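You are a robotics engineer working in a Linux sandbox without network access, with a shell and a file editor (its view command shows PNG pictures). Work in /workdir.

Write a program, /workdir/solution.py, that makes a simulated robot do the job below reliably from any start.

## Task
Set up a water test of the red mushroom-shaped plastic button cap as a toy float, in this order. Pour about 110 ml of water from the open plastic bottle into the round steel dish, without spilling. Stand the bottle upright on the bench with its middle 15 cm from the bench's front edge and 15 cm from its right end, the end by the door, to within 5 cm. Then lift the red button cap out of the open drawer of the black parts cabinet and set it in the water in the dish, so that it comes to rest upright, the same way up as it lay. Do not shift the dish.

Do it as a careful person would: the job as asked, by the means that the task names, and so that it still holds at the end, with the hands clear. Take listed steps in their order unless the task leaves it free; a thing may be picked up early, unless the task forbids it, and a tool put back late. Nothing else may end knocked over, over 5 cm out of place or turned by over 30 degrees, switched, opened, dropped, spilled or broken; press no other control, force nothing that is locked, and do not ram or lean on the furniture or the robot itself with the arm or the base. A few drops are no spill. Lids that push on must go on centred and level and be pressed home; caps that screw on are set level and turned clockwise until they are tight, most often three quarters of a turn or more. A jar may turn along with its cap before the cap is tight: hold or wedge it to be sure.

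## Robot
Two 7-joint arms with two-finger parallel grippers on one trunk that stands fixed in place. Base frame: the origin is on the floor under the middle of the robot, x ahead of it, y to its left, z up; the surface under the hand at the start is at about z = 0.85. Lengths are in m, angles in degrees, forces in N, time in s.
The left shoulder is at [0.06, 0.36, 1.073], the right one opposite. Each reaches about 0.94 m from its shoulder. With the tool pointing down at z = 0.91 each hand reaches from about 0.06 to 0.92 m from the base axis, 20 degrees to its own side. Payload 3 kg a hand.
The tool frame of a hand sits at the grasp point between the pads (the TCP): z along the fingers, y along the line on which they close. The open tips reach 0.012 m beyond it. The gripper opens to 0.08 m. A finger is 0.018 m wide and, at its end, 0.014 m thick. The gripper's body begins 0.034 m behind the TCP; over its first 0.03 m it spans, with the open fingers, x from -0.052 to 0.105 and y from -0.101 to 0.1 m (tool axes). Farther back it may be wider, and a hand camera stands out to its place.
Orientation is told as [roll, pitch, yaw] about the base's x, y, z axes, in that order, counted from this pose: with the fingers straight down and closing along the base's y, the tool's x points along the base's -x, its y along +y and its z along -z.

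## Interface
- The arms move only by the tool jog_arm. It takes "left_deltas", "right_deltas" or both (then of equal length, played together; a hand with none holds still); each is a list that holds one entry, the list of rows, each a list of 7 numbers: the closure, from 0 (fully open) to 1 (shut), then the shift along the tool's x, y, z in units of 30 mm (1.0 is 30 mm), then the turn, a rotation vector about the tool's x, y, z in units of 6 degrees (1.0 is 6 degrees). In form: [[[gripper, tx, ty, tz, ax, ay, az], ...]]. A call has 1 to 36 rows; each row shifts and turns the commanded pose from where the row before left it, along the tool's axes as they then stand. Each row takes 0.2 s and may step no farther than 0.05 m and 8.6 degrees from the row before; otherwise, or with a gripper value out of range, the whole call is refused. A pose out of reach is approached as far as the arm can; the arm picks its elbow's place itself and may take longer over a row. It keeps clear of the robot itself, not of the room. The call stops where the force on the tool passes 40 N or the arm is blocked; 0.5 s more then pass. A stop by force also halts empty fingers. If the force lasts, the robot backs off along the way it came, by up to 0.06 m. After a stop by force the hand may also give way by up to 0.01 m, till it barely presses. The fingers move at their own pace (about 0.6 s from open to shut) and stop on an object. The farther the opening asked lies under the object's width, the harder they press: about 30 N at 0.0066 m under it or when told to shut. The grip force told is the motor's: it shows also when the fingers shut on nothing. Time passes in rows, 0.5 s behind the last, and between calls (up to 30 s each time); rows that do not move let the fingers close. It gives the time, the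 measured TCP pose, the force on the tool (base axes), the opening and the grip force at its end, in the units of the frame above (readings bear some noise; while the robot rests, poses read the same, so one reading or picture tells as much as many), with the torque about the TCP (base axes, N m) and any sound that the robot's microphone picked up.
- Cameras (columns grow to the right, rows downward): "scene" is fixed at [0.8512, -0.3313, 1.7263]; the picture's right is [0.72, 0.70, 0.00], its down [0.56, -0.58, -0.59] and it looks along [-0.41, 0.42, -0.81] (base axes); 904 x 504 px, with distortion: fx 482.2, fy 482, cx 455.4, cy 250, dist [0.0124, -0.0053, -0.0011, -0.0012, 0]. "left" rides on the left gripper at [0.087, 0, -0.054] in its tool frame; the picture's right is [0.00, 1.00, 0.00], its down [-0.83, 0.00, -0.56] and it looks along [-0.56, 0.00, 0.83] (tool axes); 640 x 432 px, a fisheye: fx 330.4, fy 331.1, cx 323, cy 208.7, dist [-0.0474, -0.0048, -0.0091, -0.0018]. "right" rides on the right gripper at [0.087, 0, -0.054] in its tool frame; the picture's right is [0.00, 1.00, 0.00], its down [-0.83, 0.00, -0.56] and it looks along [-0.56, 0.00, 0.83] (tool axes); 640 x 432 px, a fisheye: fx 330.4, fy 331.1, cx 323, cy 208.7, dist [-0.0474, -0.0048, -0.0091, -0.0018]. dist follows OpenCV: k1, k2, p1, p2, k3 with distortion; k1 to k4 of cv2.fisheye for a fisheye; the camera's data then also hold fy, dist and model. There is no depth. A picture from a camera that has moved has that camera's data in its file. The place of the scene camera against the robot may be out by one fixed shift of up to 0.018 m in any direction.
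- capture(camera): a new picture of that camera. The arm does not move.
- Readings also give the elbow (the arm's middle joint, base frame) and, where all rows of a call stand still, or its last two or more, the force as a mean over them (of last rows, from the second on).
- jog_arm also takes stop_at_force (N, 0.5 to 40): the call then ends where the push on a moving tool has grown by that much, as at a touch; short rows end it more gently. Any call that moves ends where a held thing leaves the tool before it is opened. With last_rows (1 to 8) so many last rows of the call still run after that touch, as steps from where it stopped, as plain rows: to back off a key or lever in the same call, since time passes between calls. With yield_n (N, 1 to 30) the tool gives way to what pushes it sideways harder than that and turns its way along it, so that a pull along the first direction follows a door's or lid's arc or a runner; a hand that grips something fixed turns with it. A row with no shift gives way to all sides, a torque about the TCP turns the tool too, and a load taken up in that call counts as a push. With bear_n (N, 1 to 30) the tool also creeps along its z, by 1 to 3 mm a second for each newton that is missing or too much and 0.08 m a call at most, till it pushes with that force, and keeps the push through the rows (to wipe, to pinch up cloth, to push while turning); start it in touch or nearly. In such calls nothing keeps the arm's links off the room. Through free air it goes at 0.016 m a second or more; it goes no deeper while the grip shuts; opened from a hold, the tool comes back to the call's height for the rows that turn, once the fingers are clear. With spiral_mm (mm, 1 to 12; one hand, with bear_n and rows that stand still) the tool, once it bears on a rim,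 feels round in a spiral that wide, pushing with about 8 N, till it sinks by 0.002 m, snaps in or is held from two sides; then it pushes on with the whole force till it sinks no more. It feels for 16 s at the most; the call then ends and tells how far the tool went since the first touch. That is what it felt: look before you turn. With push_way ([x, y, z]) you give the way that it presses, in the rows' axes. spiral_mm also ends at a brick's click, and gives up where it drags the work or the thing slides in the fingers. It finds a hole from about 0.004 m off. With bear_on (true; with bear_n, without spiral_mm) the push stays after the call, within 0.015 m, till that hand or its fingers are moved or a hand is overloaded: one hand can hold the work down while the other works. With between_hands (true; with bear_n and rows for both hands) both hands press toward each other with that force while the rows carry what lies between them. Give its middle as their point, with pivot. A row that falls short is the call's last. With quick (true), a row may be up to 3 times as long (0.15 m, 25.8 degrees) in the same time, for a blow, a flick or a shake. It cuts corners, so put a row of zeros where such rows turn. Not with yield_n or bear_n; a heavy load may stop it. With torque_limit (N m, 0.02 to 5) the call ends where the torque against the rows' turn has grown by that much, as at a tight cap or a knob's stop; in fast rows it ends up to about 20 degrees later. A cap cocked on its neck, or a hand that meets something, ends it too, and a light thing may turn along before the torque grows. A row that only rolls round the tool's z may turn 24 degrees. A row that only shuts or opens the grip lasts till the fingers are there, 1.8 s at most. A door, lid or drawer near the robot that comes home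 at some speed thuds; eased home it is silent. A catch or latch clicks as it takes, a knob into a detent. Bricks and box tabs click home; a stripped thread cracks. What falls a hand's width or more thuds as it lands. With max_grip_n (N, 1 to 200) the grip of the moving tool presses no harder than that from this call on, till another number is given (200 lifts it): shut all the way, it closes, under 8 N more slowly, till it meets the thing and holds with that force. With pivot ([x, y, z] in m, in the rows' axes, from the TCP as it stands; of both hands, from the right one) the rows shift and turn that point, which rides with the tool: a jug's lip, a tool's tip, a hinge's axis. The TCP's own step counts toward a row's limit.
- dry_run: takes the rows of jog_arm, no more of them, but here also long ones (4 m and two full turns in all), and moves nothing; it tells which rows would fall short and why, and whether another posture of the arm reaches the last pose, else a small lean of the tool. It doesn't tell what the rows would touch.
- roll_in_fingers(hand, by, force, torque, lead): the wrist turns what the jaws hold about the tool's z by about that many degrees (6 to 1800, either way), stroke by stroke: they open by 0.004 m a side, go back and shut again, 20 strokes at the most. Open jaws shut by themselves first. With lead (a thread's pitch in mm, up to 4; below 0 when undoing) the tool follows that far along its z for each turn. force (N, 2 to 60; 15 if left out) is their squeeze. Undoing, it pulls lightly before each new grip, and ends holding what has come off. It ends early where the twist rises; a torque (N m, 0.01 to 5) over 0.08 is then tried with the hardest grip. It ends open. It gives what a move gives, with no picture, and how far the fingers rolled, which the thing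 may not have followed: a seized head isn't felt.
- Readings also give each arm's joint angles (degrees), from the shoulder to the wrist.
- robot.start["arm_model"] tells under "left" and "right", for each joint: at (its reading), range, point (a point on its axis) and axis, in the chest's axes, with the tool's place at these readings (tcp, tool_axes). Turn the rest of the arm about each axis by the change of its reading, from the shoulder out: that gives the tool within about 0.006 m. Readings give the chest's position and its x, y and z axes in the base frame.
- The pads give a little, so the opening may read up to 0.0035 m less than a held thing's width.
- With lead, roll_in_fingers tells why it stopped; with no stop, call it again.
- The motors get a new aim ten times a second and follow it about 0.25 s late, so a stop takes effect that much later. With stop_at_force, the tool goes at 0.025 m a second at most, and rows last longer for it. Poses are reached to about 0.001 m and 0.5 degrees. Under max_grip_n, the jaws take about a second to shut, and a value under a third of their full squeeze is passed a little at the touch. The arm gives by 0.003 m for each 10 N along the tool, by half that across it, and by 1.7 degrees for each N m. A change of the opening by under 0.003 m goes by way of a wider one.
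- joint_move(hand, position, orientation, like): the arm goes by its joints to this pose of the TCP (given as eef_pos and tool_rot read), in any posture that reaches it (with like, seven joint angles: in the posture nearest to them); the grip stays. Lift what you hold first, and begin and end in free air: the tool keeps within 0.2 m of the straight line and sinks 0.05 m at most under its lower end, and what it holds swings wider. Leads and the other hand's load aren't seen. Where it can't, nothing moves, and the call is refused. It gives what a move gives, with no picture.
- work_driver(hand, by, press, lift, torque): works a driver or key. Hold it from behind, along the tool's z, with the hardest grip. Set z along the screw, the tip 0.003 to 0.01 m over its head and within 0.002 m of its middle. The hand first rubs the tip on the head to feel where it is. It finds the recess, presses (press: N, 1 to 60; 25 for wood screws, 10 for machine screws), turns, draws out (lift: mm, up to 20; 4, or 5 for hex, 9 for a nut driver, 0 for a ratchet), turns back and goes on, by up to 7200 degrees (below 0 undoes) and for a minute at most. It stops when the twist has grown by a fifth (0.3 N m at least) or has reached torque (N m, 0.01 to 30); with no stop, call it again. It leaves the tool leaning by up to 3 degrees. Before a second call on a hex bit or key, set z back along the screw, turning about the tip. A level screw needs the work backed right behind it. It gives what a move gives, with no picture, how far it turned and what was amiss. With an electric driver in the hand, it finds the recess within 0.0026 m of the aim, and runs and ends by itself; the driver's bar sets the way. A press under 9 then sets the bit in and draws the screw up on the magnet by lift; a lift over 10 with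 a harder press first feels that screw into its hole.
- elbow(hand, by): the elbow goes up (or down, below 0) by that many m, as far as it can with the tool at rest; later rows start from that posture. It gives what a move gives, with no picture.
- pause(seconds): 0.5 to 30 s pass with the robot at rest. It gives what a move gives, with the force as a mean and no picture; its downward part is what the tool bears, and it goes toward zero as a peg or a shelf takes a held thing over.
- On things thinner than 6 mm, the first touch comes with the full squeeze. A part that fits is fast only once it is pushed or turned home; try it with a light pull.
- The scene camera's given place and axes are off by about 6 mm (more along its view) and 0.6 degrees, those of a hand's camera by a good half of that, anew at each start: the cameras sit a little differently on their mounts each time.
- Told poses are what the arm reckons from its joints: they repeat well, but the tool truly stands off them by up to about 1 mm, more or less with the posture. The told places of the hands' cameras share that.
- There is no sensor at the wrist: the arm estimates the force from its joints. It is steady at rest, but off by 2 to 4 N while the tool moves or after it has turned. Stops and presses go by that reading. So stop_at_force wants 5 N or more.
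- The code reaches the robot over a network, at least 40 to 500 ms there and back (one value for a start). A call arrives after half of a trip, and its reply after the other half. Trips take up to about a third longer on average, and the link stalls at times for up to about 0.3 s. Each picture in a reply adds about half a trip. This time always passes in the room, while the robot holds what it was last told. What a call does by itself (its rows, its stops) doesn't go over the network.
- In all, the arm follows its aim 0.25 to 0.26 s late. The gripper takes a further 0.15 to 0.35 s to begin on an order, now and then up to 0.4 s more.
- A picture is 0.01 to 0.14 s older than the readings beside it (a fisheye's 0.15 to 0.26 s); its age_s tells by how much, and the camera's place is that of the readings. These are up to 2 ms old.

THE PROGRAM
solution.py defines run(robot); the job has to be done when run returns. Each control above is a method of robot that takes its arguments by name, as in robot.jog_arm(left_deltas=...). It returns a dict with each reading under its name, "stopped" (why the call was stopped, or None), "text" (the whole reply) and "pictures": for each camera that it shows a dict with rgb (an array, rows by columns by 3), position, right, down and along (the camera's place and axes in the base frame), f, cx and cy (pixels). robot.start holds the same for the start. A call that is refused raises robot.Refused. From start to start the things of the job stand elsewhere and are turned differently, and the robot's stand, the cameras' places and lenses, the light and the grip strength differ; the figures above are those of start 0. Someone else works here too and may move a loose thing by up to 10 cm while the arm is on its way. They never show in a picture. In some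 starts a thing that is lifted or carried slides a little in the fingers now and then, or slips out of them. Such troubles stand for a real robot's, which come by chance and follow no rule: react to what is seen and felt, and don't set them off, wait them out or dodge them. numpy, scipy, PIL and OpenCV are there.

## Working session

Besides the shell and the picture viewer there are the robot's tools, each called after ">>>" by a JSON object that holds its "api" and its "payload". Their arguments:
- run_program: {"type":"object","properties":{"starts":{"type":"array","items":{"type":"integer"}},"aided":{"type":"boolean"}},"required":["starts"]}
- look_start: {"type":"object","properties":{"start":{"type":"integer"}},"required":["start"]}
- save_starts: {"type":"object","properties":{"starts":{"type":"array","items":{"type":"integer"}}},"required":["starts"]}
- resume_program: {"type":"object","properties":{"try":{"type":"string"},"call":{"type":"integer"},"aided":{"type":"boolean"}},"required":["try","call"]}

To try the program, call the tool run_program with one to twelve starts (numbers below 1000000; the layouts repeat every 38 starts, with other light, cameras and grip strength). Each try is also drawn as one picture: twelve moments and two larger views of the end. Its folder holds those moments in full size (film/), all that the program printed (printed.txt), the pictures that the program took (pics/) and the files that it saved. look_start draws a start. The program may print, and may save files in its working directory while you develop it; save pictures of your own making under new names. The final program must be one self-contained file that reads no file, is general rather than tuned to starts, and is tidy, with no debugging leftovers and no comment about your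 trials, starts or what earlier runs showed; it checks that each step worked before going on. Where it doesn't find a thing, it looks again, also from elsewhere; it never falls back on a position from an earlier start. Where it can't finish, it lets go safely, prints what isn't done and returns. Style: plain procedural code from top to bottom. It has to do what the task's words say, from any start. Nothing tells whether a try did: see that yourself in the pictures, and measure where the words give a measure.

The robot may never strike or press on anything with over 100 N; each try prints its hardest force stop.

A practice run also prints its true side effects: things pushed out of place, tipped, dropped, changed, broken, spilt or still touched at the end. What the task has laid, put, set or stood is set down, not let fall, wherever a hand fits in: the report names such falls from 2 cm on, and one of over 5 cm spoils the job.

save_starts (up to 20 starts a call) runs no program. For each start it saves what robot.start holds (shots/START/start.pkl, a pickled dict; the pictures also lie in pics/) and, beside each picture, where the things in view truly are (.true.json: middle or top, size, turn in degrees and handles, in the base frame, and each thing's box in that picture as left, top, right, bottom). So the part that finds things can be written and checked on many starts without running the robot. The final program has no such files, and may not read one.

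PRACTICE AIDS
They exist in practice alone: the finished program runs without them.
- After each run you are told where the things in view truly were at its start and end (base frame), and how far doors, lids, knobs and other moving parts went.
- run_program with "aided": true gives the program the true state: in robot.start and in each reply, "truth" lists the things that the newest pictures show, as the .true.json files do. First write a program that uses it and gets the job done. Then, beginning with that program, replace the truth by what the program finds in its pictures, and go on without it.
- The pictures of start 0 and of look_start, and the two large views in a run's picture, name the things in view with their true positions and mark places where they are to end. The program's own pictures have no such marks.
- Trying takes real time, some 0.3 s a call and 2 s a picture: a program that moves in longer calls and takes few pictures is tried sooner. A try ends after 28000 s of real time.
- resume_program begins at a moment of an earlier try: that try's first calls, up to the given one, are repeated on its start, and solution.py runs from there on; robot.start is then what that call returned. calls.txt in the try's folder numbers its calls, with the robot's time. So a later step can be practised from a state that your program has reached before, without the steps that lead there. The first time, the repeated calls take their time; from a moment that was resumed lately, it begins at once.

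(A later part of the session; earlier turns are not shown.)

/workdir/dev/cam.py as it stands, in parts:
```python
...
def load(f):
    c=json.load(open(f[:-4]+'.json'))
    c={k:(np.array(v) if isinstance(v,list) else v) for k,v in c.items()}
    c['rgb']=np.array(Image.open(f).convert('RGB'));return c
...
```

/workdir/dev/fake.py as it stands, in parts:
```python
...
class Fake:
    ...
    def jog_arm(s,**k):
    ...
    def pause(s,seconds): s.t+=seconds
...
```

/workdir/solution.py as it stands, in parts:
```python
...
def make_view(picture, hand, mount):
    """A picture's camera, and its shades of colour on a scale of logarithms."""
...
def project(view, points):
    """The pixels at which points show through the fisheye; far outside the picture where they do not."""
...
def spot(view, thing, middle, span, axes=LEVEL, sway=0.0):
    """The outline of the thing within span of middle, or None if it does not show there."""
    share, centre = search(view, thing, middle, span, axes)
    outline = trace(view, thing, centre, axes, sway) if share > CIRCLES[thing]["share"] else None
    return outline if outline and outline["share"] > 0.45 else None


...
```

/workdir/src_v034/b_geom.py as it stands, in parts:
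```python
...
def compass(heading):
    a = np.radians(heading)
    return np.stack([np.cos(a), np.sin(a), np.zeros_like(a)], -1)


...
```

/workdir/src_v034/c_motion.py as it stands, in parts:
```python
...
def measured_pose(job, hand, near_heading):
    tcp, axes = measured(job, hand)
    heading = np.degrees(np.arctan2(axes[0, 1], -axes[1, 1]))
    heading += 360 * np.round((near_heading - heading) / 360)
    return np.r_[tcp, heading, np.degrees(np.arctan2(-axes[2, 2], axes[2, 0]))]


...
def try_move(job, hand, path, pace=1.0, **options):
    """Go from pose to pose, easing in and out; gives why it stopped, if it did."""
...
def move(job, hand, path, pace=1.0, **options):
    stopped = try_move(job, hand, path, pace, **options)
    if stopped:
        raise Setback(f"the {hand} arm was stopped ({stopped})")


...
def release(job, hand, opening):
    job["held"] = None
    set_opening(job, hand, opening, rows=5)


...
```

```bash
cd /workdir && sed -n 830,1196p solution.py
```

```text
    beyond_pads, _, ring_over_pads = job["ring"] @ bottle_axes(job["upright"])
    if beyond_pads > 0.008 or ring_over_pads < 0.045 or not -6 < job["upright"] - GRASP_DIP < 12:
        put_bottle(job, job["at"]["bottle"]["centre"])
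        raise Setback("the bottle slid in the fingers and needs a new grip")
    return sight


def measure_water(job):
    """The ml in the held, upright bottle; where its waterline is faint, look from other places too."""
    amounts, scores = np.arange(*job["water"], 1.5), []
    here = job["pose"][job["hand"]]
    for rise, turn, lean in ((0.0, 0.0, 1.2), (0.01, 0.0, 1.2), (0.03, -15.0, 2.0), (0.05, 15.0, 3.0)):
        move(job, job["hand"], [np.r_[here[:3] + rise * UP, here[3] + turn, job["upright"]]], 0.4)
        job["robot"].pause(seconds=1.5)
        sight = check_grip(job)
        if abs(bottle_tilt(job)) > lean:
            continue
        scores.append(waterline(*sight, amounts))
        score = ndimage.gaussian_filter1d(np.mean(scores, axis=0), 1.0)
        amount = amounts[np.argmax(score)]
        if score.max() > 0.59 - 0.09 * len(scores):
            return amount
    raise Setback("the water in the bottle was not seen")


def tilt_for(kept):
    return np.interp(kept, KEPT_ML, KEPT_AT_TILT)


def pouring_pose(job, heading, tilt, aside=0.0):
    """The hand with the bottle's lip over the dish, as low as the bottle's foot allows."""
    foot_drop = BOTTLE_HEIGHT * np.cos(np.radians(tilt)) + (BOTTLE_RADIUS - MOUTH_RADIUS) * np.sin(np.radians(tilt))
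    height = max(DISH_HEIGHT + 0.033, foot_drop + np.interp(tilt, [0, 40, 70], [BOTTLE_LIFT, 0.06, 0.033]))
    lip = on_bench(job["at"]["dish"]["centre"]) - 0.012 * compass(heading) + aside * compass(heading + 90)
    return pose_with(bottle_point(job, MOUTH_RADIUS, BOTTLE_HEIGHT), lip + height * UP, heading, job["upright"] + tilt)


def bring_to_dish(job):
    """Carry the bottle beside the dish and lean it, to see where that stands; gives the upright pose there."""
    hand, tilts = job["hand"], (0, 40, DRY_TILT, 78, 92, DRY_TILT, 0)
    paths = [[pouring_pose(job, turn, tilt, aside * (tilt < DRY_TILT)) for tilt in tilts]
             for turn in headings(hand) for aside in (-0.1, 0.1)]
    costs = [0.3 * apart(path[0], job["pose"][hand]) for path in paths]
    beside, leaning = go(job, hand, paths, 0.6, load=bottle_balls(job), ignore={"dish": [-4, -3, -2]}, costs=costs)[:2]
    move(job, hand, [leaning], 0.5)
    off = look(job, hand, "dish")
    if off is None or off > 0.015:
        move(job, hand, [beside], 0.5)
        if off is None:
            put_bottle(job, job["at"]["bottle"]["centre"])
            find(job, hand, "dish", 0.3, 56.0)
        raise Setback("the dish was not seen where it stood")
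    return beside


def tip_bottle(job, first, last):
    """Tip the bottle slowly from the first tilt to the last, let it run out, and right it; gives the greatest dip.

    How a tipped bottle sits in the fingers shows less exactly; in doubt it is tipped too little.
    """
    def tip(tilts):
        stopped = jog(job, hand, [pouring_pose(job, beside[3], tilt) for tilt in tilts])
        if stopped:
            raise Setback(f"the arm was stopped while pouring ({stopped})")

    hand, upright = job["hand"], job["upright"]
    beside = bring_to_dish(job)
    try:
        move(job, hand, [pouring_pose(job, beside[3], DRY_TILT)], 0.25)
        see_held_bottle(job)
        job["upright"] -= np.clip(job["upright"] - upright, -0.5, 2.0)
        tip(eased(bottle_tilt(job), first, 14))
        tip(np.linspace(first, last, 30))
        tip([last] * 36)
        return job["pose"][hand][4]
    finally:
        if job["held"]:
            if bottle_tilt(job) > DRY_TILT + 3:
                tip(eased(bottle_tilt(job), DRY_TILT, 14))
            move(job, hand, [beside], 0.5)


def pour_water(job):
    """Pour most of what is lacking, see in the bottle how much that was, and so on."""
    if not job["held"]:
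        take_bottle(job)
    water = measure_water(job)
    to_keep = job.setdefault("full", water) - POUR_ML
    extra = 0.0
    for _ in range(ATTEMPTS):
        lacking = water - to_keep
        if lacking < 6:
            print(f"Poured {job['full'] - water:.0f} ml.")
            return
        aim, upright = to_keep + (0.3 if lacking > 50 else 0.1) * lacking, job["upright"]
        job["water"] = (max(aim - 50, 30.0), water + 10)
        dip = tip_bottle(job, tilt_for(water) + extra - 3, tilt_for(aim) + extra)
        water = measure_water(job)
        if abs(job["upright"] - upright) < 1.2:
            extra += np.clip(0.8 * (dip - job["upright"] - extra - tilt_for(water)), -2.0, 1.5)
    raise Setback(f"only {job['full'] - water:.0f} ml came out")


def stand_bottle(job):
    if not job["held"]:
        take_bottle(job)
        check_grip(job)
    goal = job["corner"] + [GOAL_FROM_EDGES, GOAL_FROM_EDGES, 0.0]
    from_dish = goal - on_bench(job["at"]["dish"]["centre"])
    put_bottle(job, goal + unit(from_dish) * np.clip(0.11 - np.linalg.norm(from_dish), 0.0, 0.035))


# ---------------------------------------------------------------- the cap

def out_of_drawer(pose):
    """The way of the hand up over the drawer's front, and then back."""
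    return [shifted(pose, 0.035 * UP - back * compass(pose[3])) for back in (0.006, 0.126)]


def grip_cap(job, hand, surely_upright, force=25):
    """Shut the fingers on the cap, and note how it sits in them."""
    cap, pose = job["at"]["cap"]["centre"], job["pose"][hand]
    grip(job, hand, "cap", 2 * CAP_RADIUS, force)
    job["cap_point"] = (np.r_[cap[:2], resting_z(job, "cap", cap)] - pose[:3]) @ tool_axes(pose) * [1, 0, 1]
    job.update(cap_dip=pose[4], surely_upright=surely_upright, set_afloat=False)


def take_from_drawer(job, hand):
    """Reach in under the cabinet's front, as steeply as the arm can, and bring the cap out."""
    cap, side, untouched = job["at"]["cap"]["centre"], SIDE[hand], "cap_dip" not in job
    if untouched:
        job["drawer"] = cap
    paths, costs = [], []
    for dip, depth in ((50, 0.002), (46, 0.003), (42, 0.005), (38, 0.006)):
        for turn in (0.0, 5.0, 10.0, 20.0):
            grasp = pose_with([-0.002, 0.0, depth], cap, -side * turn, dip)
            above = shifted(grasp, 0.055 * UP - 0.025 * compass(grasp[3]))
            paths.append([shifted(above, [-0.01, 0.13 * side, 0.01]), above, grasp])
            costs.append((50 - dip) / 10 + turn / 60)
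    beside, above, grasp = go(job, hand, paths, ignore={"drawer": [-1], "cabinet": [-1]}, costs=costs, enough=0.4)
    for pose in (beside, above):
        move(job, hand, [pose], 0.6)
        off = look(job, hand, "cap", 0.05, same=0.012)
    if off is None or np.linalg.norm(job["at"]["cap"]["centre"] - cap) > 0.015:
        raise Setback("the cap was not seen where it lay")
    grasp = shifted(grasp, job["at"]["cap"]["centre"] - cap)
    lifted, outside = out_of_drawer(grasp)
    move(job, hand, [lifted], 0.4)
    if not feel_to(job, hand, grasp, 0.009):
        raise Setback("the hand met something on its way to the cap")
    move(job, hand, [raised(grasp, job["pose"][hand][2] + 0.001)])
    grip_cap(job, hand, surely_upright=untouched)
    move(job, hand, [lifted], 0.2)
    move(job, hand, [outside, np.r_[outside[:2], CARRY_Z, outside[3:]]], 0.4)


def lies_upturned(job, hand):
    """Look at the fallen cap from its side: a dome slopes, where the underside of the head is flat."""
    cap = job["at"]["cap"]["centre"]
    sight = [[*(CAMERA_PLACE + distance * CAMERA_SIGHT), 0.005] for distance in (0.05, 0.1, 0.14, 0.18)]
    go(job, hand, [[view_pose(cap, 0.2, turn, 130.0)] for turn in headings(hand)], 0.6, load=sight, enough=0.45)
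    return shoulder_slope(take_view(job, hand), cap) < 0.55


def reach_down(job, hand, low):
    """Look once more at the cap on the bench, and go down round it; gives the pose as corrected."""
    before = job["at"]["cap"]["centre"]
    off = look(job, hand, "cap", 0.05, same=0.012)
    if off is None or off > 0.012:
        raise Setback("the cap was not seen where it lay")
    low = shifted(low, on_bench(job["at"]["cap"]["centre"]) - on_bench(before))
    move(job, hand, [shifted(low, 0.025 * UP)], 0.4)
    if not feel_to(job, hand, low, 0.002):
        raise Setback("the hand met something on its way to the cap")
    return low


def rolling_way(low):
    """From a grip that leans far back: lift the cap, stand it on its rim, and roll it on past the upright."""
    ahead = compass(low[3])
    flat = np.r_[low[:4], ROLL_DIPS[1]]
    return [shifted(low, 0.02 * UP), shifted(flat, 0.02 * UP), shifted(flat, 0.005 * UP),
            shifted(flat, 0.004 * UP - 0.007 * ahead), shifted(flat, -0.02 * ahead)]


def roll_cap_over(job, hand):
    """Roll the upturned cap onto its stem where it lies; tells whether there was room for that."""
    cap, near = on_bench(job["at"]["cap"]["centre"]), {"lid": range(-6, 0)}
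    lows = [np.r_[cap + 0.002 * compass(turn) + ROLL_HEIGHT * UP, turn, ROLL_DIPS[0]] for turn in headings(hand)]
    paths = [[raised(low, CARRY_Z), low, *rolling_way(low)] for low in lows]
    if rate_paths(job, hand, paths, (), near)[0].max() < 0.15:
        return False
    low = reach_down(job, hand, go(job, hand, paths, 0.6, ignore=near, enough=0.15)[1])
    grip_cap(job, hand, surely_upright=False, force=12)
    way = rolling_way(low)
    move(job, hand, way[:2], 0.5)
    if not feel_to(job, hand, way[2], 0.004):
        raise Setback("the hand met something while it turned the cap")
    move(job, hand, way[3:], 0.15)
    release(job, hand, CAP_OPENING)
    expect(job, "cap", on_bench(way[-1]) + CAP_RIM_HEIGHT * UP)
    return True


def take_from_bench(job, hand):
    """Pick up the fallen cap by its rim, unless it first has to be turned over."""
    upturned = lies_upturned(job, hand)
    if upturned and roll_cap_over(job, hand):
        raise Setback("the cap lay upside down and had to be rolled over")
    lows = [np.r_[on_bench(job["at"]["cap"]["centre"]) + height * UP, turn, dip]
            for dip, height in BENCH_GRASPS.items() for turn in headings(hand)]
    paths = [[raised(low, CARRY_Z + 0.02), low] for low in lows]
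    low = reach_down(job, hand, go(job, hand, paths, 0.6, enough=0.45)[1])
    grip_cap(job, hand, surely_upright=not upturned)
    move(job, hand, [raised(low, CARRY_Z)], 0.3)


def take_from_dish(job, hand):
    """Lift out a cap that has fallen into the water, with the fingers drawn in from the dish's wall."""
    dish = on_bench(job["at"]["dish"]["centre"])
    outward = on_bench(job["at"]["cap"]["centre"]) - dish
    place = dish + 0.5 * outward + (FLOATING_RIM_HEIGHT + 0.005) * UP
    lows = [np.r_[place, np.degrees(np.arctan2(outward[1], outward[0])) + turn, 90.0] for turn in range(-360, 361, 180)]
    above, low = go(job, hand, [[raised(low, CARRY_Z), low] for low in lows], 0.6, ignore={"dish": [-1]})
    set_opening(job, hand, 2 * CAP_RADIUS + 0.004)
    if not feel_to(job, hand, low, 0.002):
        raise Setback("the hand met something on its way to the cap")
    grip_cap(job, hand, surely_upright=False)
    move(job, hand, [above], 0.15)


def take_cap(job):
    cap, dish = job["at"]["cap"]["centre"], job["at"]["dish"]["centre"]
    far_left = cap[1] > 0 if in_drawer(job, cap) else dish[1] > 0.3
    hand = choose_hand(job, "left" if far_left else "right")
    go_home(job, hand, 0.0)
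    set_opening(job, hand, CAP_OPENING)
    find(job, hand, "cap", 0.28, 45.0)
    if in_drawer(job, job["at"]["cap"]["centre"]):
        take_from_drawer(job, hand)
    elif not in_dish(job, job["at"]["cap"]["centre"]):
        take_from_bench(job, hand)
    elif not job["set_afloat"]:
        take_from_dish(job, hand)


def floating_pose(job, heading):
    """The hand with the stem of the held cap in the water, the fingers clear of the dish's wall."""
    dip = max(job["cap_dip"], min(job["cap_dip"] + 8, 55.0))
    place = on_bench(job["at"]["dish"]["centre"]) + 0.01 * np.cos(np.radians(dip)) * compass(heading)
    return pose_with(job["cap_point"], place + (DISH_FLOOR + POUR_ML / DISH_ML_PER_M + 0.01) * UP, heading, dip)


def carry_cap(job, hand):
    """Carry the cap low over the bench to the dish's side, and see where the dish stands; gives the heading."""
    here, paths = job["pose"][hand], []
    for turn in headings(hand):
        low = floating_pose(job, turn)
        over = raised(low, CARRY_Z)
        paths += [[shifted(over, -0.08 * compass(turn + aside)), over, low, raised(low, SAFE_Z)]
                  for aside in ((-70.0, 0.0, 70.0) if low[4] < 60 else (-70.0, 70.0))]
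    costs = [apart(path[0], here) + abs(path[0][3] - here[3]) / 500 for path in paths]
    heading = go(job, hand, paths, 0.5, ignore={"dish": [-3, -2, -1]}, costs=costs, enough=0.45)[0][3]
    off = look(job, hand, "dish")
    if off is None:
        put_cap_aside(job)
        find(job, hand, "dish", 0.27, 56.0)
    if off is None or off > 0.015:
        raise Setback("the dish was not seen where it stood")
    return heading


def lower_cap(job):
    """Bring the cap to the dish, set it in the water and see that it lies there."""
    hand = job["hand"]
    low = floating_pose(job, carry_cap(job, hand))
    move(job, hand, [shifted(low, 0.035 * UP)], 0.4)
    if not feel_to(job, hand, low, 0.008):
        raise Setback("the hand met something on its way into the dish")
    release(job, hand, 2 * CAP_RADIUS + 0.004)
    job["set_afloat"] = True
    expect(job, "cap", on_bench(low) + FLOATING_RIM_HEIGHT * UP)
    move(job, hand, [shifted(low, 0.08 * UP)], 0.15)
    job["robot"].pause(seconds=3)
    if look(job, hand, "cap", 0.04) is None or not in_dish(job, job["at"]["cap"]["centre"]):
        raise Setback("the cap was not seen lying level in the dish")


def put_cap_aside(job):
    """Set the held cap on the bench before the drawer."""
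    hand = job["hand"]
    places = [on_bench(job["drawer"]) + [-0.18, aside, 0.02] for aside in (-0.1, 0.0, 0.1)]
    lows = [pose_with(job["cap_point"], place, turn, job["cap_dip"]) for place in places for turn in headings(hand)]
    above, low = go(job, hand, [[raised(low, CARRY_Z), low] for low in lows], 0.6)
    try_move(job, hand, [shifted(low, -0.008 * UP)], 0.1, stop_at_force=6)
    release(job, hand, CAP_OPENING)
    expect(job, "cap", on_bench(low) + CAP_RIM_HEIGHT * UP)
    move(job, hand, [above], 0.3)


def float_cap(job):
    if not job["held"]:
        take_cap(job)
    if job["held"] and not job["surely_upright"]:
        put_cap_aside(job)
        raise Setback("the cap may be upside down and had to be put down at a free place")
    if job["held"]:
        lower_cap(job)
    move(job, job["hand"], [raised(job["pose"][job["hand"]], SAFE_Z)])


# ---------------------------------------------------------------- the job

def back_off(job):
    """Draw the working hand out of where it is, into free air."""
    hand = job["hand"]
    here = job["pose"][hand]
    way = out_of_drawer(here) if in_drawer(job, here) else [here]
    if job["held"]:
        try_move(job, hand, way + [raised(way[-1], CARRY_Z + GRASP_HEIGHT * (job["held"] == "bottle"))], 0.3)
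    elif here[2] < SAFE_Z - 0.01:
        set_opening(job, hand, FULL_OPENING if here[4] < 30 else CAP_OPENING, rows=5)
        try_move(job, hand, way + [high_above(job, hand, way[-1])], 0.4)
    if not job["held"]:
        set_opening(job, hand, FULL_OPENING)


def let_go(job):
    """Put down whatever is held."""
    if job["held"] == "bottle":
        put_bottle(job, job["at"]["bottle"]["centre"])
    elif job["held"] == "cap":
        put_cap_aside(job)


def attempt(job, step):
    """Try a step until it has worked, changing hands where one cannot reach; tells whether it did."""
    job.update(unfit=None, aim=np.zeros(5), failed_aims=[])
    for count in range(ATTEMPTS):
        try:
            if count:
                back_off(job)
            if job["held"] and job["hand"] == job["unfit"]:
                let_go(job)
            step(job)
            return True
        except (Setback, job["robot"].Refused) as trouble:
            print(f"Setback: {trouble}.")
            job["failed_aims"].append(job["aim"])
    return False


def run(robot):
    job = dict(robot=robot, reply=robot.start, hand=None, held=None, drawer=None, surveys=0, water=(60.0, 235.0),
               set_afloat=False, at={}, places=[], calibrated=set(), missed={thing: [] for thing in CIRCLES},
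               arm={hand: arm_model(robot.start, hand) for hand in HANDS},
               closure=dict.fromkeys(HANDS, 0.0), mount=dict.fromkeys(HANDS, np.zeros(6)))
    job["pose"] = {hand: measured_pose(job, hand, 180 * SIDE[hand]) for hand in HANDS}
    steps = [(find_things, "finding the things"), (pour_water, "pouring the water"),
             (stand_bottle, "standing the bottle at its place"), (float_cap, "floating the cap")]
    for done, (step, _) in enumerate(steps):
        if not attempt(job, step):
            attempt(job, let_go)
            attempt(job, back_off)
            print("Not done:", ", ".join(words for _, words in steps[done:]) + ".")
            return
    print("Done.")
```

```bash
cd /workdir && cat runs/035_start213/pics/$(ls runs/035_start213/pics | grep json | sed -n 6p) | head -c 700; echo; cat > dev/track.py <<'EOF'
import sys,glob,os,json,cv2,numpy as np
sys.path.insert(0,'.')
import solution as S
d=sys.argv[1]; c=np.array([float(sys.argv[2]),float(sys.argv[3]),0.85+S.DISH_HEIGHT])
fs=sorted(glob.glob(d+'/pics/*_left.png')+glob.glob(d+'/pics/*_right.png'),key=lambda f:int(os.path.basename(f).split('_')[0]))
for f in fs:
    j=json.load(open(f[:-4]+'.json')); j['rgb']=cv2.imread(f)[...,::-1]
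    v=S.make_view(j,'right',np.zeros(6))
    if S.project(v,c)[0]<-500: continue
    o=S.spot(v,'dish',c,(0.02,0.02,0.0))
    print(os.path.basename(f), np.round(v['place'],3), None if o is None else (np.round((o['centre']-c)*1000,1), round(o['share'],2)))
EOF
python3 dev/track.py runs/035_start213 0.381 0.251
```

```text
{"position": [0.4731, -0.2002, 1.2701], "right": [0.0, 1.0, -0.0041], "down": [0.8055, 0.0024, 0.5926], "along": [0.5926, -0.0033, -0.8055], "f": 330.4, "cx": 323.0, "cy": 208.7, "fy": 331.1, "dist": [-0.0474, -0.0048, -0.0091, -0.0018], "model": "fisheye", "age_s": 0.222}
000_left.png [0.473 0.342 1.242] None
002_left.png [0.472 0.2   1.27 ] None
004_left.png [0.43  0.219 1.367] (array([  0.6,  -0.6, -10.3]), np.float64(0.98))
013_right.png [ 0.429 -0.221  1.367] (array([ -0.7,   7.5, -14.9]), np.float64(0.98))
016_right.png [0.381 0.249 1.154] (array([ 1.2, -2.4, -1.2]), np.float64(0.96))
018_right.png [0.384 0.248 1.154] (array([-0.5, -0.7, -1.7]), np.float64(0.98))
021_right.png [0.361 0.121 1.153] (array([-0.5,  3.5, -5.4]), np.float64(0.86))
027_right.png [ 0.628 -0.029  1.189] None
045_right.png [0.382 0.139 1.087] (array([ 1. ,  3.6, -3.7]), np.float64(0.94))
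048_right.png [0.361 0.241 1.043] (array([-0.1,  2. , -0.6]), np.float64(0.64))
059_right.png [0.36  0.134 1.094] None
063_right.png [0.361 0.134 1.104] None
067_right.png [0.38  0.144 1.087] (array([ 0.5,  4.1, -3.9]), np.float64(0.96))
070_right.png [0.36  0.242 1.042] (array([ 0.2,  2.3, -0.1]), np.float64(0.71))
081_right.png [0.359 0.136 1.093] None
084_right.png [0.358 0.136 1.103] None
099_left.png [0.383 0.25  1.153] (array([ 1.4, -2.1,  0.5]), np.float64(0.93))
102_left.png [0.384 0.252 1.154] (array([0.7, 1.8, 0.9]), np.float64(0.94))
104_left.png [0.497 0.186 1.154] (array([ 0.1, -0.7, -0.7]), np.float64(0.93))
125_left.png [0.38  0.219 1.013] (array([ 1. ,  1.4, -0.3]), np.float64(0.98))
132_left.png [0.391 0.297 1.057] (array([3.4, 2.5, 0.9]), np.float64(0.77))
```

```bash
cd /workdir && python3 - <<'EOF'
import cv2,numpy as np,json,glob,os
d='runs/035_start213/pics/'
fs=sorted(glob.glob(d+'*_left.png'),key=lambda f:int(os.path.basename(f).split('_')[0]))[-4:]
ims=[cv2.imread(f) for f in fs]
for f in fs: print(f,{k:v for k,v in json.load(open(f[:-4]+'.json')).items() if k in('position','right','along')})
cv2.imwrite('m213.png',np.vstack([np.hstack(ims[:2]),np.hstack(ims[2:])]))
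EOF
cat mk; cat src/dev.py | head -60; cat lg
```

```text
runs/035_start213/pics/113_left.png {'position': [0.8754, 0.1479, 1.0745], 'right': [-0.001, -1.0, -0.002], 'along': [0.1018, 0.0019, -0.9948]}
runs/035_start213/pics/115_left.png {'position': [0.8858, 0.0186, 1.0651], 'right': [0.0014, -1.0, 0.0076], 'along': [0.1045, -0.0075, -0.9945]}
runs/035_start213/pics/125_left.png {'position': [0.3795, 0.2187, 1.0134], 'right': [0.985, -0.1726, -0.0009], 'along': [0.0011, 0.0109, -0.9999]}
runs/035_start213/pics/132_left.png {'position': [0.3911, 0.2966, 1.0572], 'right': [0.9848, -0.1739, 0.0063], 'along': [0.0086, 0.0128, -0.9999]}
#!/bin/bash
cd /workdir
if [ "$1" = final ]; then cat src/[a-h]_*.py | grep -v '# DEV' > solution.py
else cat src/[a-h]_*.py src/dev.py $1 > solution.py; fi
python3 -c "import ast;ast.parse(open('solution.py').read())" && wc -l solution.py


np.set_printoptions(precision=4, suppress=True, linewidth=220)
import json as _json, sys as _sys
_LOG = []


def dev(*a):
    _LOG.append(" ".join(str(x) for x in a))
    open("log.txt", "w").write("\n".join(_LOG) + "\n")


def dev_jog(job, hand, poses):
    r = job["reply"]
    known = ("eef_pos", "tool_rot", "force", "torque", "opening", "joint", "elbow", "chest", "clock")
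    extra = [l for l in r["text"].split("\n") if not any(k in l.split(":")[0] for k in known)]
    dev("  jog", hand[0], r["clock"], len(poses), job["pose"][hand].round(3), "err", ((job["pose"][hand] - poses[-1]) * [1e3, 1e3, 1e3, 1, 1]).round(1),
        "q", np.round(r[hand + "_joint angles"]).astype(int), "F", r[hand + "_ft_force"], "o", r[hand + "_opening"], r[hand + "_finger_force"], r["stopped"] or "", extra or "")


def dev_pic(job, camera, reply):
    f, names = _sys._getframe(2), []
    while f and f.f_code.co_name != "run":
        names.append(f.f_code.co_name)
        f = f.f_back
    T = {t["name"]: t for t in reply.get("truth") or []}
    dev("PIC", _json.dumps(dict(camera=camera, tag="<".join(names[:2]), pose=job["pose"].get(camera, np.zeros(5)).round(4).tolist(),
        mount=job["mount"].get(camera, np.zeros(6)).round(5).tolist(), at={k: p["centre"].round(4).tolist() for k, p in job["at"].items()},
        truth={k: T[n]["centre"] + [T[n]["tilt"]] for k, n in dict(bottle="distilled water bottle", dish="parts dish", cap="mushroom button cap").items() if n in T})))
#!/usr/bin/env python3
import sys,json,re,numpy as np
np.set_printoptions(precision=1,suppress=True)
n=0
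for l in open(sys.argv[1]+'/log.txt'):
    if l.startswith('PIC'):
        d=json.loads(l[4:]);n+=1
        e={k[0]:((np.array(d['at'][k])-t[:3]-[0,0,dict(bottle=.062,dish=.0177,cap=.003)[k]])*1000).round().astype(int).tolist()+([t[3]] if t[3] else []) for k,t in d['truth'].items() if k in d['at']}
        l='PIC%d %s %s %s\n'%(n,d['camera'][0],d['tag'],e or '')
    l=re.sub(r'\[?"[a-z]* joints allow[^]]*\]"\]?','',l);l=re.sub(r'; the commanded pose.*','',l)
    l=re.sub(r'np\.float\d+|array','',l);l=re.sub(r' +',' ',l).replace('[ ','[').replace(', ',',').replace("'",'').replace('stopped in row','@').replace('the force on the tool changed by as much as was asked','FORCE')
    sys.stdout.write(l)
```

View /workdir/m213.png

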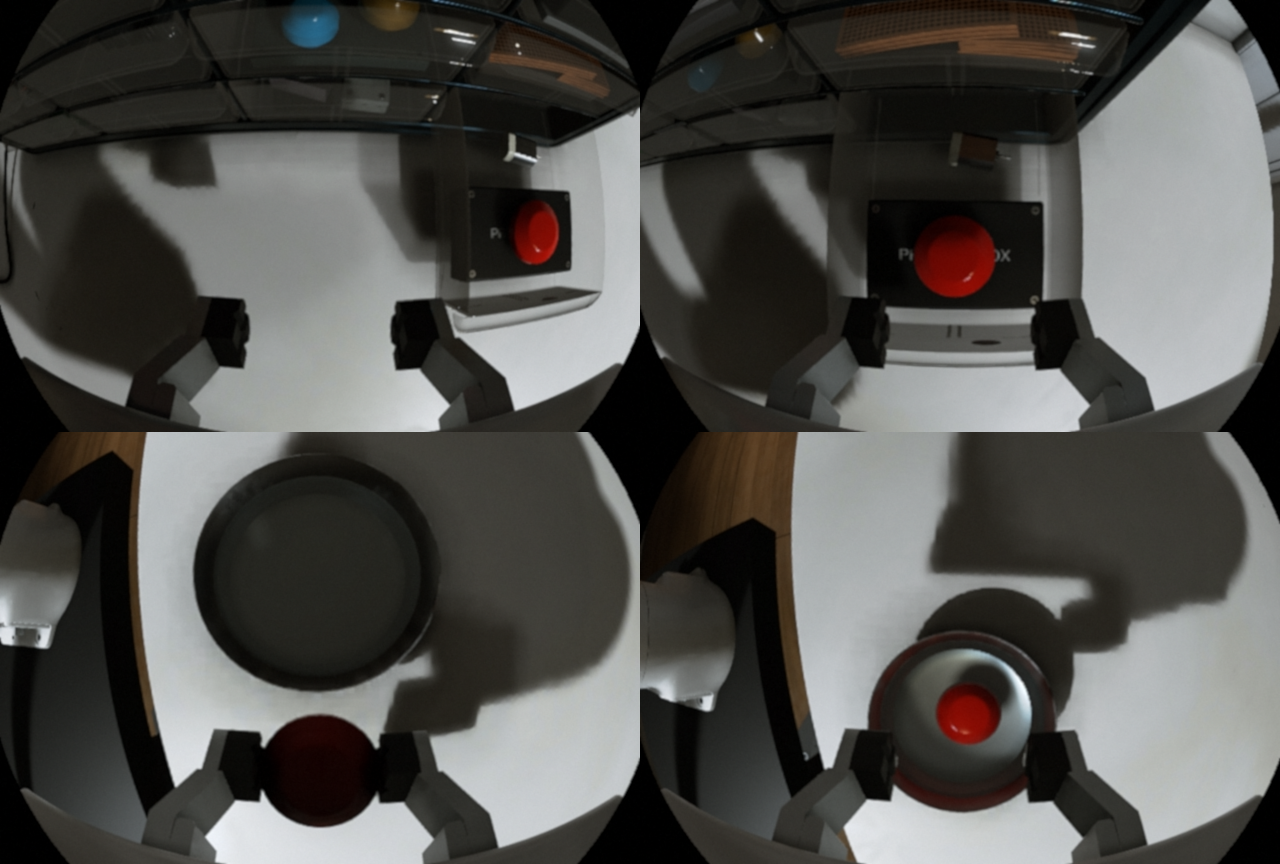

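```bash
cd /workdir && cp solution.py final_v034.py && cat > solution.py <<'EOF'
def run(robot):
    r = robot.start
    print({k: r[k] for k in r if k.startswith("left") or k == "stopped"})
    r = robot.capture(camera="left")
    print([(t["name"], t["centre"]) for t in r.get("truth") or [] if "dish" in t["name"] or "cap" in t["name"]])
EOF
```

```text
(no output)
```

>>> {"api": "resume_program", "payload": {"try": "035_start213", "call": 100, "aided": true}}

```text
start 213: the program ran to its end; ended at 262 s after 1 calls; force stops 0; side effects: button red is still touched; picture: runs/036_start213/film.png
truly, at the start (base frame, m): distilled water bottle middle [0.633, -0.046, 0.929], turned -163.0 degrees; parts dish middle [0.381, 0.251, 0.867], turned -128.0 degrees; bench front strip top [0.41, 0.65, 0.85], turned -90.0 degrees; mushroom button cap middle [0.877, 0.021, 0.907], turned -90.0 degrees; lid middle [0.6, -0.18, 0.858], turned -90.0 degrees; sweep button middle [0.587, 0.558, 0.883], slid to -0.0 (shut 0.0, open 0.003); battery pack middle [0.641, 0.562, 0.896], turned -90.0 degrees; servo tester switch middle [0.587, 0.594, 0.882], turned to -12.0 degrees (shut -12.0, open 12.0); servo horn middle [0.649, 0.628, 0.921], turned to -0.0 degrees (shut -92.0, open 92.0); servo tester middle [0.615, 0.6, 0.884], turned -90.0 degrees; servo angle dial middle [0.591, 0.638, 0.889], turned to -0.0 degrees (shut -90.0, open 90.0)
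truly, at the end (base frame, m): distilled water bottle middle [0.427, -0.179, 0.929], turned -133.0 degrees; parts dish middle [0.381, 0.251, 0.867], turned -128.0 degrees; mushroom button cap middle [0.384, 0.256, 0.878], turned -10.0 degrees; sweep button middle [0.587, 0.558, 0.883], slid to -0.0 (shut 0.0, open 0.003); servo tester switch middle [0.587, 0.594, 0.882], turned to -12.0 degrees (shut -12.0, open 12.0); battery pack middle [0.641, 0.562, 0.896], turned -90.0 degrees; servo tester middle [0.615, 0.6, 0.884], turned -90.0 degrees; servo angle dial middle [0.591, 0.638, 0.889], turned to -0.0 degrees (shut -90.0, open 90.0)
truly, parts that move: sweep button slides from 0 (shut) to 3 (open) mm: -0 at the start, -0 to -0 on the way, -0 at the end; servo tester switch turns from -12 (shut) to 12 (open) degrees: -12 at the start, -12 to -12 on the way, -12 at the end; servo horn turns from -92 (shut) to 92 (open) degrees: -0 at the start, -0 to -0 on the way, -0 at the end; servo angle dial turns from -90 (shut) to 90 (open) degrees: -0 at the start, -0 to -0 on the way, -0 at the end; caps drawer slides from 0 (shut) to 118 (open) mm: 0 at the start, 0 to 0 on the way, 0 at the end; servos drawer slides from 0 (shut) to 118 (open) mm: 0 at the start, 0 to 0 on the way, 0 at the end; wire drawer slides from 0 (shut) to 118 (open) mm: 0 at the start, 0 to 0 on the way, 0 at the end; batteries drawer slides from 0 (shut) to 118 (open) mm: 0 at the start, 0 to 0 on the way, 0 at the end
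{'stopped': None, 'left_eef_pos': [0.3848, 0.2574, 0.8841], 'left_tool_rot': [0.4, 34.9, -99.7], 'left_ft_force': [0.3, 0.0, 0.5], 'left_wrist_torque': [-0.12, 0.16, -0.08], 'left_opening': 0.0368, 'left_finger_force': 22.4, 'left_joint angles': [69.2, -7.0, -39.8, 157.0, -48.5, 53.6, -31.4], 'left_elbow': [0.1181, 0.3561, 1.3939], "left joints allow a turn about the tool's z of": [180.0, -150.0]}
[('parts dish', [0.381, 0.251, 0.867]), ('mushroom button cap', [0.384, 0.256, 0.878])]
```

>>> {"api": "resume_program", "payload": {"try": "035_start213", "call": 101, "aided": true}}

```text
start 213: the program ran to its end; ended at 265 s after 1 calls; force stops 0; side effects: none; picture: runs/037_start213/film.png
truly, at the start (base frame, m): distilled water bottle middle [0.633, -0.046, 0.929], turned -163.0 degrees; parts dish middle [0.381, 0.251, 0.867], turned -128.0 degrees; bench front strip top [0.41, 0.65, 0.85], turned -90.0 degrees; mushroom button cap middle [0.877, 0.021, 0.907], turned -90.0 degrees; lid middle [0.6, -0.18, 0.858], turned -90.0 degrees; sweep button middle [0.587, 0.558, 0.883], slid to -0.0 (shut 0.0, open 0.003); battery pack middle [0.641, 0.562, 0.896], turned -90.0 degrees; servo tester switch middle [0.587, 0.594, 0.882], turned to -12.0 degrees (shut -12.0, open 12.0); servo horn middle [0.649, 0.628, 0.921], turned to -0.0 degrees (shut -92.0, open 92.0); servo tester middle [0.615, 0.6, 0.884], turned -90.0 degrees; servo angle dial middle [0.591, 0.638, 0.889], turned to -0.0 degrees (shut -90.0, open 90.0)
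truly, at the end (base frame, m): distilled water bottle middle [0.427, -0.179, 0.929], turned -133.0 degrees; parts dish middle [0.382, 0.251, 0.867], turned -128.0 degrees; mushroom button cap middle [0.384, 0.256, 0.867], turned -10.0 degrees; sweep button middle [0.587, 0.558, 0.883], slid to -0.0 (shut 0.0, open 0.003); servo tester switch middle [0.587, 0.594, 0.882], turned to -12.0 degrees (shut -12.0, open 12.0); battery pack middle [0.641, 0.562, 0.896], turned -90.0 degrees; servo tester middle [0.615, 0.6, 0.884], turned -90.0 degrees; servo angle dial middle [0.591, 0.638, 0.889], turned to -0.0 degrees (shut -90.0, open 90.0)
truly, parts that move: sweep button slides from 0 (shut) to 3 (open) mm: -0 at the start, -0 to -0 on the way, -0 at the end; servo tester switch turns from -12 (shut) to 12 (open) degrees: -12 at the start, -12 to -12 on the way, -12 at the end; servo horn turns from -92 (shut) to 92 (open) degrees: -0 at the start, -0 to -0 on the way, -0 at the end; servo angle dial turns from -90 (shut) to 90 (open) degrees: -0 at the start, -0 to -0 on the way, -0 at the end
{'stopped': None, 'left_eef_pos': [0.3849, 0.2574, 0.8841], 'left_tool_rot': [-0.2, 34.9, -100.1], 'left_ft_force': [-0.8, 0.9, 0.9], 'left_mean force': [-0.87, 0.48, 1.0], 'left_wrist_torque': [-0.23, 0.06, -0.12], 'left_opening': 0.0416, 'left_finger_force': 0.1, 'left_joint angles': [69.3, -6.8, -39.9, 156.8, -47.8, 53.8, -32.1], 'left_elbow': [0.119, 0.355, 1.394], "left joints allow a turn about the tool's z of": [180.0, -150.0]}
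[('parts dish', [0.382, 0.251, 0.867]), ('mushroom button cap', [0.384, 0.256, 0.867])]
```

```bash
cd /workdir && cat > solution.py <<'EOF'
import numpy as np
def run(robot):
    def tell(tag, r):
        p = robot.capture(camera="left")
        print(tag, r["left_eef_pos"], r["left_tool_rot"], r["left_opening"], r["left_ft_force"], [t["centre"] for t in p.get("truth") or [] if "parts dish" in t["name"] or "button cap" in t["name"]])
    tell("start", robot.start)
    tell("pause", robot.pause(seconds=4))
    up = np.array([np.cos(np.radians(55)), 0, -np.sin(np.radians(55))])
    for step in (0.001, 0.002, 0.003, 0.006, 0.012):
        tell(step, robot.jog_arm(left_deltas=[[[1 - 0.042 / 0.08, *(up * step / 0.03 / 3).tolist(), 0, 0, 0]] * 3]))
EOF
```

```text
(no output)
```

>>> {"api": "resume_program", "payload": {"try": "035_start213", "call": 101, "aided": true}}

```text
start 213: the program ran to its end; ended at 277 s after 13 calls; force stops 0; side effects: none; picture: runs/038_start213/film.png
truly, at the start (base frame, m): distilled water bottle middle [0.633, -0.046, 0.929], turned -163.0 degrees; parts dish middle [0.381, 0.251, 0.867], turned -128.0 degrees; bench front strip top [0.41, 0.65, 0.85], turned -90.0 degrees; mushroom button cap middle [0.877, 0.021, 0.907], turned -90.0 degrees; lid middle [0.6, -0.18, 0.858], turned -90.0 degrees; sweep button middle [0.587, 0.558, 0.883], slid to -0.0 (shut 0.0, open 0.003); battery pack middle [0.641, 0.562, 0.896], turned -90.0 degrees; servo tester switch middle [0.587, 0.594, 0.882], turned to -12.0 degrees (shut -12.0, open 12.0); servo horn middle [0.649, 0.628, 0.921], turned to -0.0 degrees (shut -92.0, open 92.0); servo tester middle [0.615, 0.6, 0.884], turned -90.0 degrees; servo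 angle dial middle [0.591, 0.638, 0.889], turned to -0.0 degrees (shut -90.0, open 90.0)
truly, at the end (base frame, m): distilled water bottle middle [0.427, -0.179, 0.929], turned -133.0 degrees; parts dish middle [0.384, 0.252, 0.867], turned -129.0 degrees; mushroom button cap middle [0.382, 0.258, 0.867], turned -10.0 degrees; sweep button middle [0.587, 0.558, 0.883], slid to -0.0 (shut 0.0, open 0.003); servo tester switch middle [0.587, 0.594, 0.882], turned to -12.0 degrees (shut -12.0, open 12.0); battery pack middle [0.641, 0.562, 0.896], turned -90.0 degrees; servo tester middle [0.615, 0.6, 0.884], turned -90.0 degrees; servo angle dial middle [0.591, 0.638, 0.889], turned to -0.0 degrees (shut -90.0, open 90.0)
truly, parts that move: sweep button slides from 0 (shut) to 3 (open) mm: -0 at the start, -0 to -0 on the way, -0 at the end; servo tester switch turns from -12 (shut) to 12 (open) degrees: -12 at the start, -12 to -12 on the way, -12 at the end; servo horn turns from -92 (shut) to 92 (open) degrees: -0 at the start, -0 to -0 on the way, -0 at the end; servo angle dial turns from -90 (shut) to 90 (open) degrees: -0 at the start, -0 to -0 on the way, -0 at the end
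start [0.3849, 0.2574, 0.8841] [-0.2, 34.9, -100.1] 0.0416 [-0.8, 0.9, 0.9] [[0.382, 0.251, 0.867], [0.384, 0.256, 0.867]]
pause [0.3842, 0.2576, 0.8839] [-0.3, 35.4, -100.1] 0.0423 [-0.7, 2.3, 2.2] [[0.384, 0.252, 0.867], [0.382, 0.258, 0.867]]
0.001 [0.3842, 0.2575, 0.885] [-0.3, 35.4, -100.1] 0.0423 [0.4, 1.9, 2.3] [[0.384, 0.252, 0.867], [0.382, 0.258, 0.867]]
0.002 [0.3842, 0.2577, 0.8872] [-0.2, 35.4, -100.1] 0.0423 [-0.3, 0.2, -0.7] [[0.384, 0.252, 0.867], [0.382, 0.258, 0.867]]
0.003 [0.3842, 0.2576, 0.8901] [-0.2, 35.3, -100.1] 0.0423 [0.4, -0.7, -0.5] [[0.384, 0.252, 0.867], [0.382, 0.258, 0.867]]
0.006 [0.3841, 0.2577, 0.8957] [-0.3, 35.4, -100.1] 0.0423 [-0.2, -1.6, -0.8] [[0.384, 0.252, 0.867], [0.382, 0.258, 0.867]]
0.012 [0.3846, 0.2574, 0.9079] [-0.2, 35.3, -100.1] 0.0423 [-1.3, 0.0, 0.5] [[0.384, 0.252, 0.867], [0.382, 0.258, 0.867]]
```

```bash
cd /workdir && cat > solution.py <<'EOF'
import numpy as np
def run(robot):
    s, c = np.sin(np.radians(55)), np.cos(np.radians(55))
    up, ahead, side = np.array([c, 0, -s]), np.array([s, 0, c]), np.array([0, 1, 0])
    H = np.array([np.cos(np.radians(80)), np.sin(np.radians(80))]); Y = np.array([H[1], -H[0]])
    def tell(tag, r):
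        p = robot.capture(camera="left")
        T = [t for t in p.get("truth") or [] if "parts dish" in t["name"]][0]
        d = np.array(r["left_eef_pos"]) - T["centre"]
        print(tag, r["clock"], "ahead %.1f side %.1f z %.4f" % (1000 * d[:2] @ H, 1000 * d[:2] @ Y, r["left_eef_pos"][2]), r["left_opening"], r["left_ft_force"], T["centre"], T["tilt"])
    def mv(v, o=0.042, n=3):
        return robot.jog_arm(left_deltas=[[[1 - o / 0.08, *(v / 0.03 / n).tolist(), 0, 0, 0]] * n])
    tell("start", robot.start)
    tell("centre", mv(-0.003 * side, 0.0))
    tell("open", mv(0 * up, n=5))
    tell("pause", robot.pause(seconds=3))
    for k in range(4):
        tell("side", mv(0.002 * side))
    tell("pause", robot.pause(seconds=3))
    tell("ahead", mv(0.006 * ahead))
    for k in range(3):
        tell("side", mv(0.002 * side))
    tell("up", mv(0.004 * up))
    for k in range(3):
        tell("side", mv(0.002 * side))
    tell("back", mv(-0.006 * ahead))
    tell("side", mv(0.002 * side))
EOF
```

```text
(no output)
```

>>> {"api": "resume_program", "payload": {"try": "035_start213", "call": 100, "aided": true}}

```text
start 213: the program ran to its end; ended at 294 s after 37 calls; force stops 0; side effects: parts dish is still touched; picture: runs/039_start213/film.png
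truly, at the start (base frame, m): distilled water bottle middle [0.633, -0.046, 0.929], turned -163.0 degrees; parts dish middle [0.381, 0.251, 0.867], turned -128.0 degrees; bench front strip top [0.41, 0.65, 0.85], turned -90.0 degrees; mushroom button cap middle [0.877, 0.021, 0.907], turned -90.0 degrees; lid middle [0.6, -0.18, 0.858], turned -90.0 degrees; sweep button middle [0.587, 0.558, 0.883], slid to -0.0 (shut 0.0, open 0.003); battery pack middle [0.641, 0.562, 0.896], turned -90.0 degrees; servo tester switch middle [0.587, 0.594, 0.882], turned to -12.0 degrees (shut -12.0, open 12.0); servo horn middle [0.649, 0.628, 0.921], turned to -0.0 degrees (shut -92.0, open 92.0); servo tester middle [0.615, 0.6, 0.884], turned -90.0 degrees; servo angle dial middle [0.591, 0.638, 0.889], turned to -0.0 degrees (shut -90.0, open 90.0)
truly, at the end (base frame, m): distilled water bottle middle [0.427, -0.179, 0.929], turned -133.0 degrees; parts dish middle [0.394, 0.256, 0.867], turned -130.0 degrees; mushroom button cap middle [0.399, 0.259, 0.867], turned -11.0 degrees; sweep button middle [0.587, 0.558, 0.883], slid to -0.0 (shut 0.0, open 0.003); servo tester switch middle [0.587, 0.594, 0.882], turned to -12.0 degrees (shut -12.0, open 12.0); battery pack middle [0.641, 0.562, 0.896], turned -90.0 degrees; servo tester middle [0.615, 0.6, 0.884], turned -90.0 degrees; servo angle dial middle [0.591, 0.638, 0.889], turned to -0.0 degrees (shut -90.0, open 90.0); servo horn middle [0.649, 0.628, 0.921], turned to -0.0 degrees (shut -92.0, open 92.0)
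truly, parts that move: sweep button slides from 0 (shut) to 3 (open) mm: -0 at the start, -0 to -0 on the way, -0 at the end; servo tester switch turns from -12 (shut) to 12 (open) degrees: -12 at the start, -12 to -12 on the way, -12 at the end; servo horn turns from -92 (shut) to 92 (open) degrees: -0 at the start, -0 to -0 on the way, -0 at the end; servo angle dial turns from -90 (shut) to 90 (open) degrees: -0 at the start, -0 to -0 on the way, -0 at the end
start 262.0 ahead 7.0 side 2.6 z 0.8841 0.0368 [0.3, 0.0, 0.5] [0.381, 0.251, 0.867] 0
centre 263.5 ahead 7.0 side -0.9 z 0.8841 0.0368 [1.0, 0.3, 1.1] [0.381, 0.251, 0.867] 0
open 265.5 ahead 7.0 side -0.7 z 0.8841 0.0416 [-0.7, 2.1, 0.7] [0.381, 0.251, 0.867] 0
pause 269.4 ahead 7.0 side -0.7 z 0.8841 0.0416 [-0.6, 2.5, 1.8] [0.381, 0.251, 0.867] 0
side 270.9 ahead 6.9 side 0.8 z 0.8843 0.0416 [-1.3, 2.1, 1.1] [0.381, 0.251, 0.867] 0
side 272.4 ahead 6.7 side 3.0 z 0.8841 0.0416 [-0.1, 0.9, -1.3] [0.381, 0.251, 0.867] 0
side 273.8 ahead 6.9 side 5.3 z 0.8843 0.0416 [-1.4, -0.5, -0.3] [0.381, 0.251, 0.867] 0
side 275.3 ahead 6.6 side 6.3 z 0.8845 0.0414 [-1.4, -0.1, -1.1] [0.382, 0.251, 0.867] 0
pause 279.3 ahead 6.6 side 6.3 z 0.8845 0.0414 [-1.3, 0.1, -0.2] [0.382, 0.251, 0.867] 0
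ahead 280.7 ahead 10.4 side 4.1 z 0.8848 0.0416 [-0.8, -1.6, 1.0] [0.385, 0.253, 0.867] 0
side 282.2 ahead 9.9 side 4.5 z 0.8849 0.0414 [-0.4, -0.5, 1.2] [0.386, 0.253, 0.867] 0
side 283.7 ahead 8.7 side 5.6 z 0.8846 0.0416 [0.0, -1.3, 1.1] [0.388, 0.254, 0.867] 0
side 285.2 ahead 8.3 side 6.7 z 0.8848 0.0414 [-1.1, -2.2, 2.1] [0.389, 0.254, 0.867] 0
up 286.7 ahead 8.4 side 5.7 z 0.8883 0.0416 [0.5, 0.2, -1.5] [0.39, 0.254, 0.867] 0
side 288.2 ahead 7.4 side 7.5 z 0.8883 0.0414 [-0.4, 0.1, -1.3] [0.39, 0.255, 0.867] 0
side 289.6 ahead 6.7 side 7.4 z 0.8886 0.0414 [-0.3, -0.4, 0.0] [0.392, 0.255, 0.867] 0
side 291.1 ahead 6.2 side 8.7 z 0.8890 0.0414 [-0.8, 0.5, -0.6] [0.393, 0.256, 0.867] 0
back 292.6 ahead 0.4 side 7.9 z 0.8881 0.0416 [0.7, 0.6, -0.3] [0.394, 0.256, 0.867] 0
side 294.1 ahead 0.1 side 10.4 z 0.8882 0.0414 [-2.4, 2.7, -1.0] [0.394, 0.256, 0.867] 0
```

```bash
cd /workdir && cp final_v034.py solution.py && cat >> solution.py <<'EOF'


def run(robot):
    job = dict(robot=robot, reply=robot.start, hand="left", held=None, closure={"left": 1.0})
    job["pose"] = {"left": measured_pose(job, "left", 80)}
    def dish():
        p = robot.capture(camera="left")
        return np.array([t for t in p["truth"] if "parts dish" in t["name"]][0]["centre"])
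    c = dish()
    move(job, "left", [np.r_[c[:2], 0.8841, 80, 55]], 0.2)
    release(job, "left", 0.042)
    for dip, z in ((55, 0.884), (46, 0.884), (70, 0.887), (90, 0.885)):
        out = []
        for way in (0, 180, 50, -130, 90, -90):
            move(job, "left", [np.r_[c[:2], z, 80, dip]], 0.2)
            try_move(job, "left", [np.r_[(c + 0.032 * compass(80 + way))[:2], z, 80, dip]], 0.07, stop_at_force=10)
            c = dish()
            d = job["pose"]["left"][:3] - c
            out.append("%d: (%.1f, %.1f)" % (way, 1000 * d @ compass(80), 1000 * d @ compass(170)))
        print(dip, z, *out)
EOF
```

```text
(no output)
```

>>> {"api": "resume_program", "payload": {"try": "035_start213", "call": 100, "aided": true}}

```text
start 213: the program ran to its end; ended at 412 s after 75 calls; force stops 0; side effects: parts dish was pushed out of place; parts dish is still touched; picture: runs/040_start213/film.png
truly, at the start (base frame, m): distilled water bottle middle [0.633, -0.046, 0.929], turned -163.0 degrees; parts dish middle [0.381, 0.251, 0.867], turned -128.0 degrees; bench front strip top [0.41, 0.65, 0.85], turned -90.0 degrees; mushroom button cap middle [0.877, 0.021, 0.907], turned -90.0 degrees; lid middle [0.6, -0.18, 0.858], turned -90.0 degrees; sweep button middle [0.587, 0.558, 0.883], slid to -0.0 (shut 0.0, open 0.003); battery pack middle [0.641, 0.562, 0.896], turned -90.0 degrees; servo tester switch middle [0.587, 0.594, 0.882], turned to -12.0 degrees (shut -12.0, open 12.0); servo horn middle [0.649, 0.628, 0.921], turned to -0.0 degrees (shut -92.0, open 92.0); servo tester middle [0.615, 0.6, 0.884], turned -90.0 degrees; servo angle dial middle [0.591, 0.638, 0.889], turned to -0.0 degrees (shut -90.0,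 open 90.0)
truly, at the end (base frame, m): distilled water bottle middle [0.427, -0.179, 0.929], turned -133.0 degrees; parts dish middle [0.375, 0.262, 0.867], turned -165.0 degrees; mushroom button cap middle [0.378, 0.285, 0.867], turned 90.0 degrees; sweep button middle [0.587, 0.558, 0.883], slid to -0.0 (shut 0.0, open 0.003); servo tester switch middle [0.587, 0.594, 0.882], turned to -12.0 degrees (shut -12.0, open 12.0); battery pack middle [0.641, 0.562, 0.896], turned -90.0 degrees; servo tester middle [0.615, 0.6, 0.884], turned -90.0 degrees; servo angle dial middle [0.591, 0.638, 0.889], turned to -0.0 degrees (shut -90.0, open 90.0)
truly, parts that move: sweep button slides from 0 (shut) to 3 (open) mm: -0 at the start, -0 to -0 on the way, -0 at the end; servo tester switch turns from -12 (shut) to 12 (open) degrees: -12 at the start, -12 to -12 on the way, -12 at the end; servo horn turns from -92 (shut) to 92 (open) degrees: -0 at the start, -0 to -0 on the way, -0 at the end; servo angle dial turns from -90 (shut) to 90 (open) degrees: -0 at the start, -0 to -0 on the way, -0 at the end
55 0.884 0: (17.1, 0.6) 180: (-21.6, -0.9) 50: (10.8, 3.4) -130: (-12.5, -7.5) 90: (0.0, 9.6) -90: (-0.7, -9.4)
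46 0.884 0: (16.6, 0.3) 180: (-15.6, -0.2) 50: (11.4, 5.1) -130: (-10.3, -5.6) 90: (1.6, 8.7) -90: (1.0, -8.6)
70 0.887 0: (18.4, -0.5) 180: (-25.2, 0.5) 50: (10.8, 4.4) -130: (-13.3, -7.5) 90: (-2.1, 10.2) -90: (1.3, -9.8)
90 0.885 0: (19.6, -0.2) 180: (-20.2, -1.0) 50: (11.6, 4.8) -130: (-12.6, -6.3) 90: (0.5, 8.7) -90: (0.2, -9.3)
```

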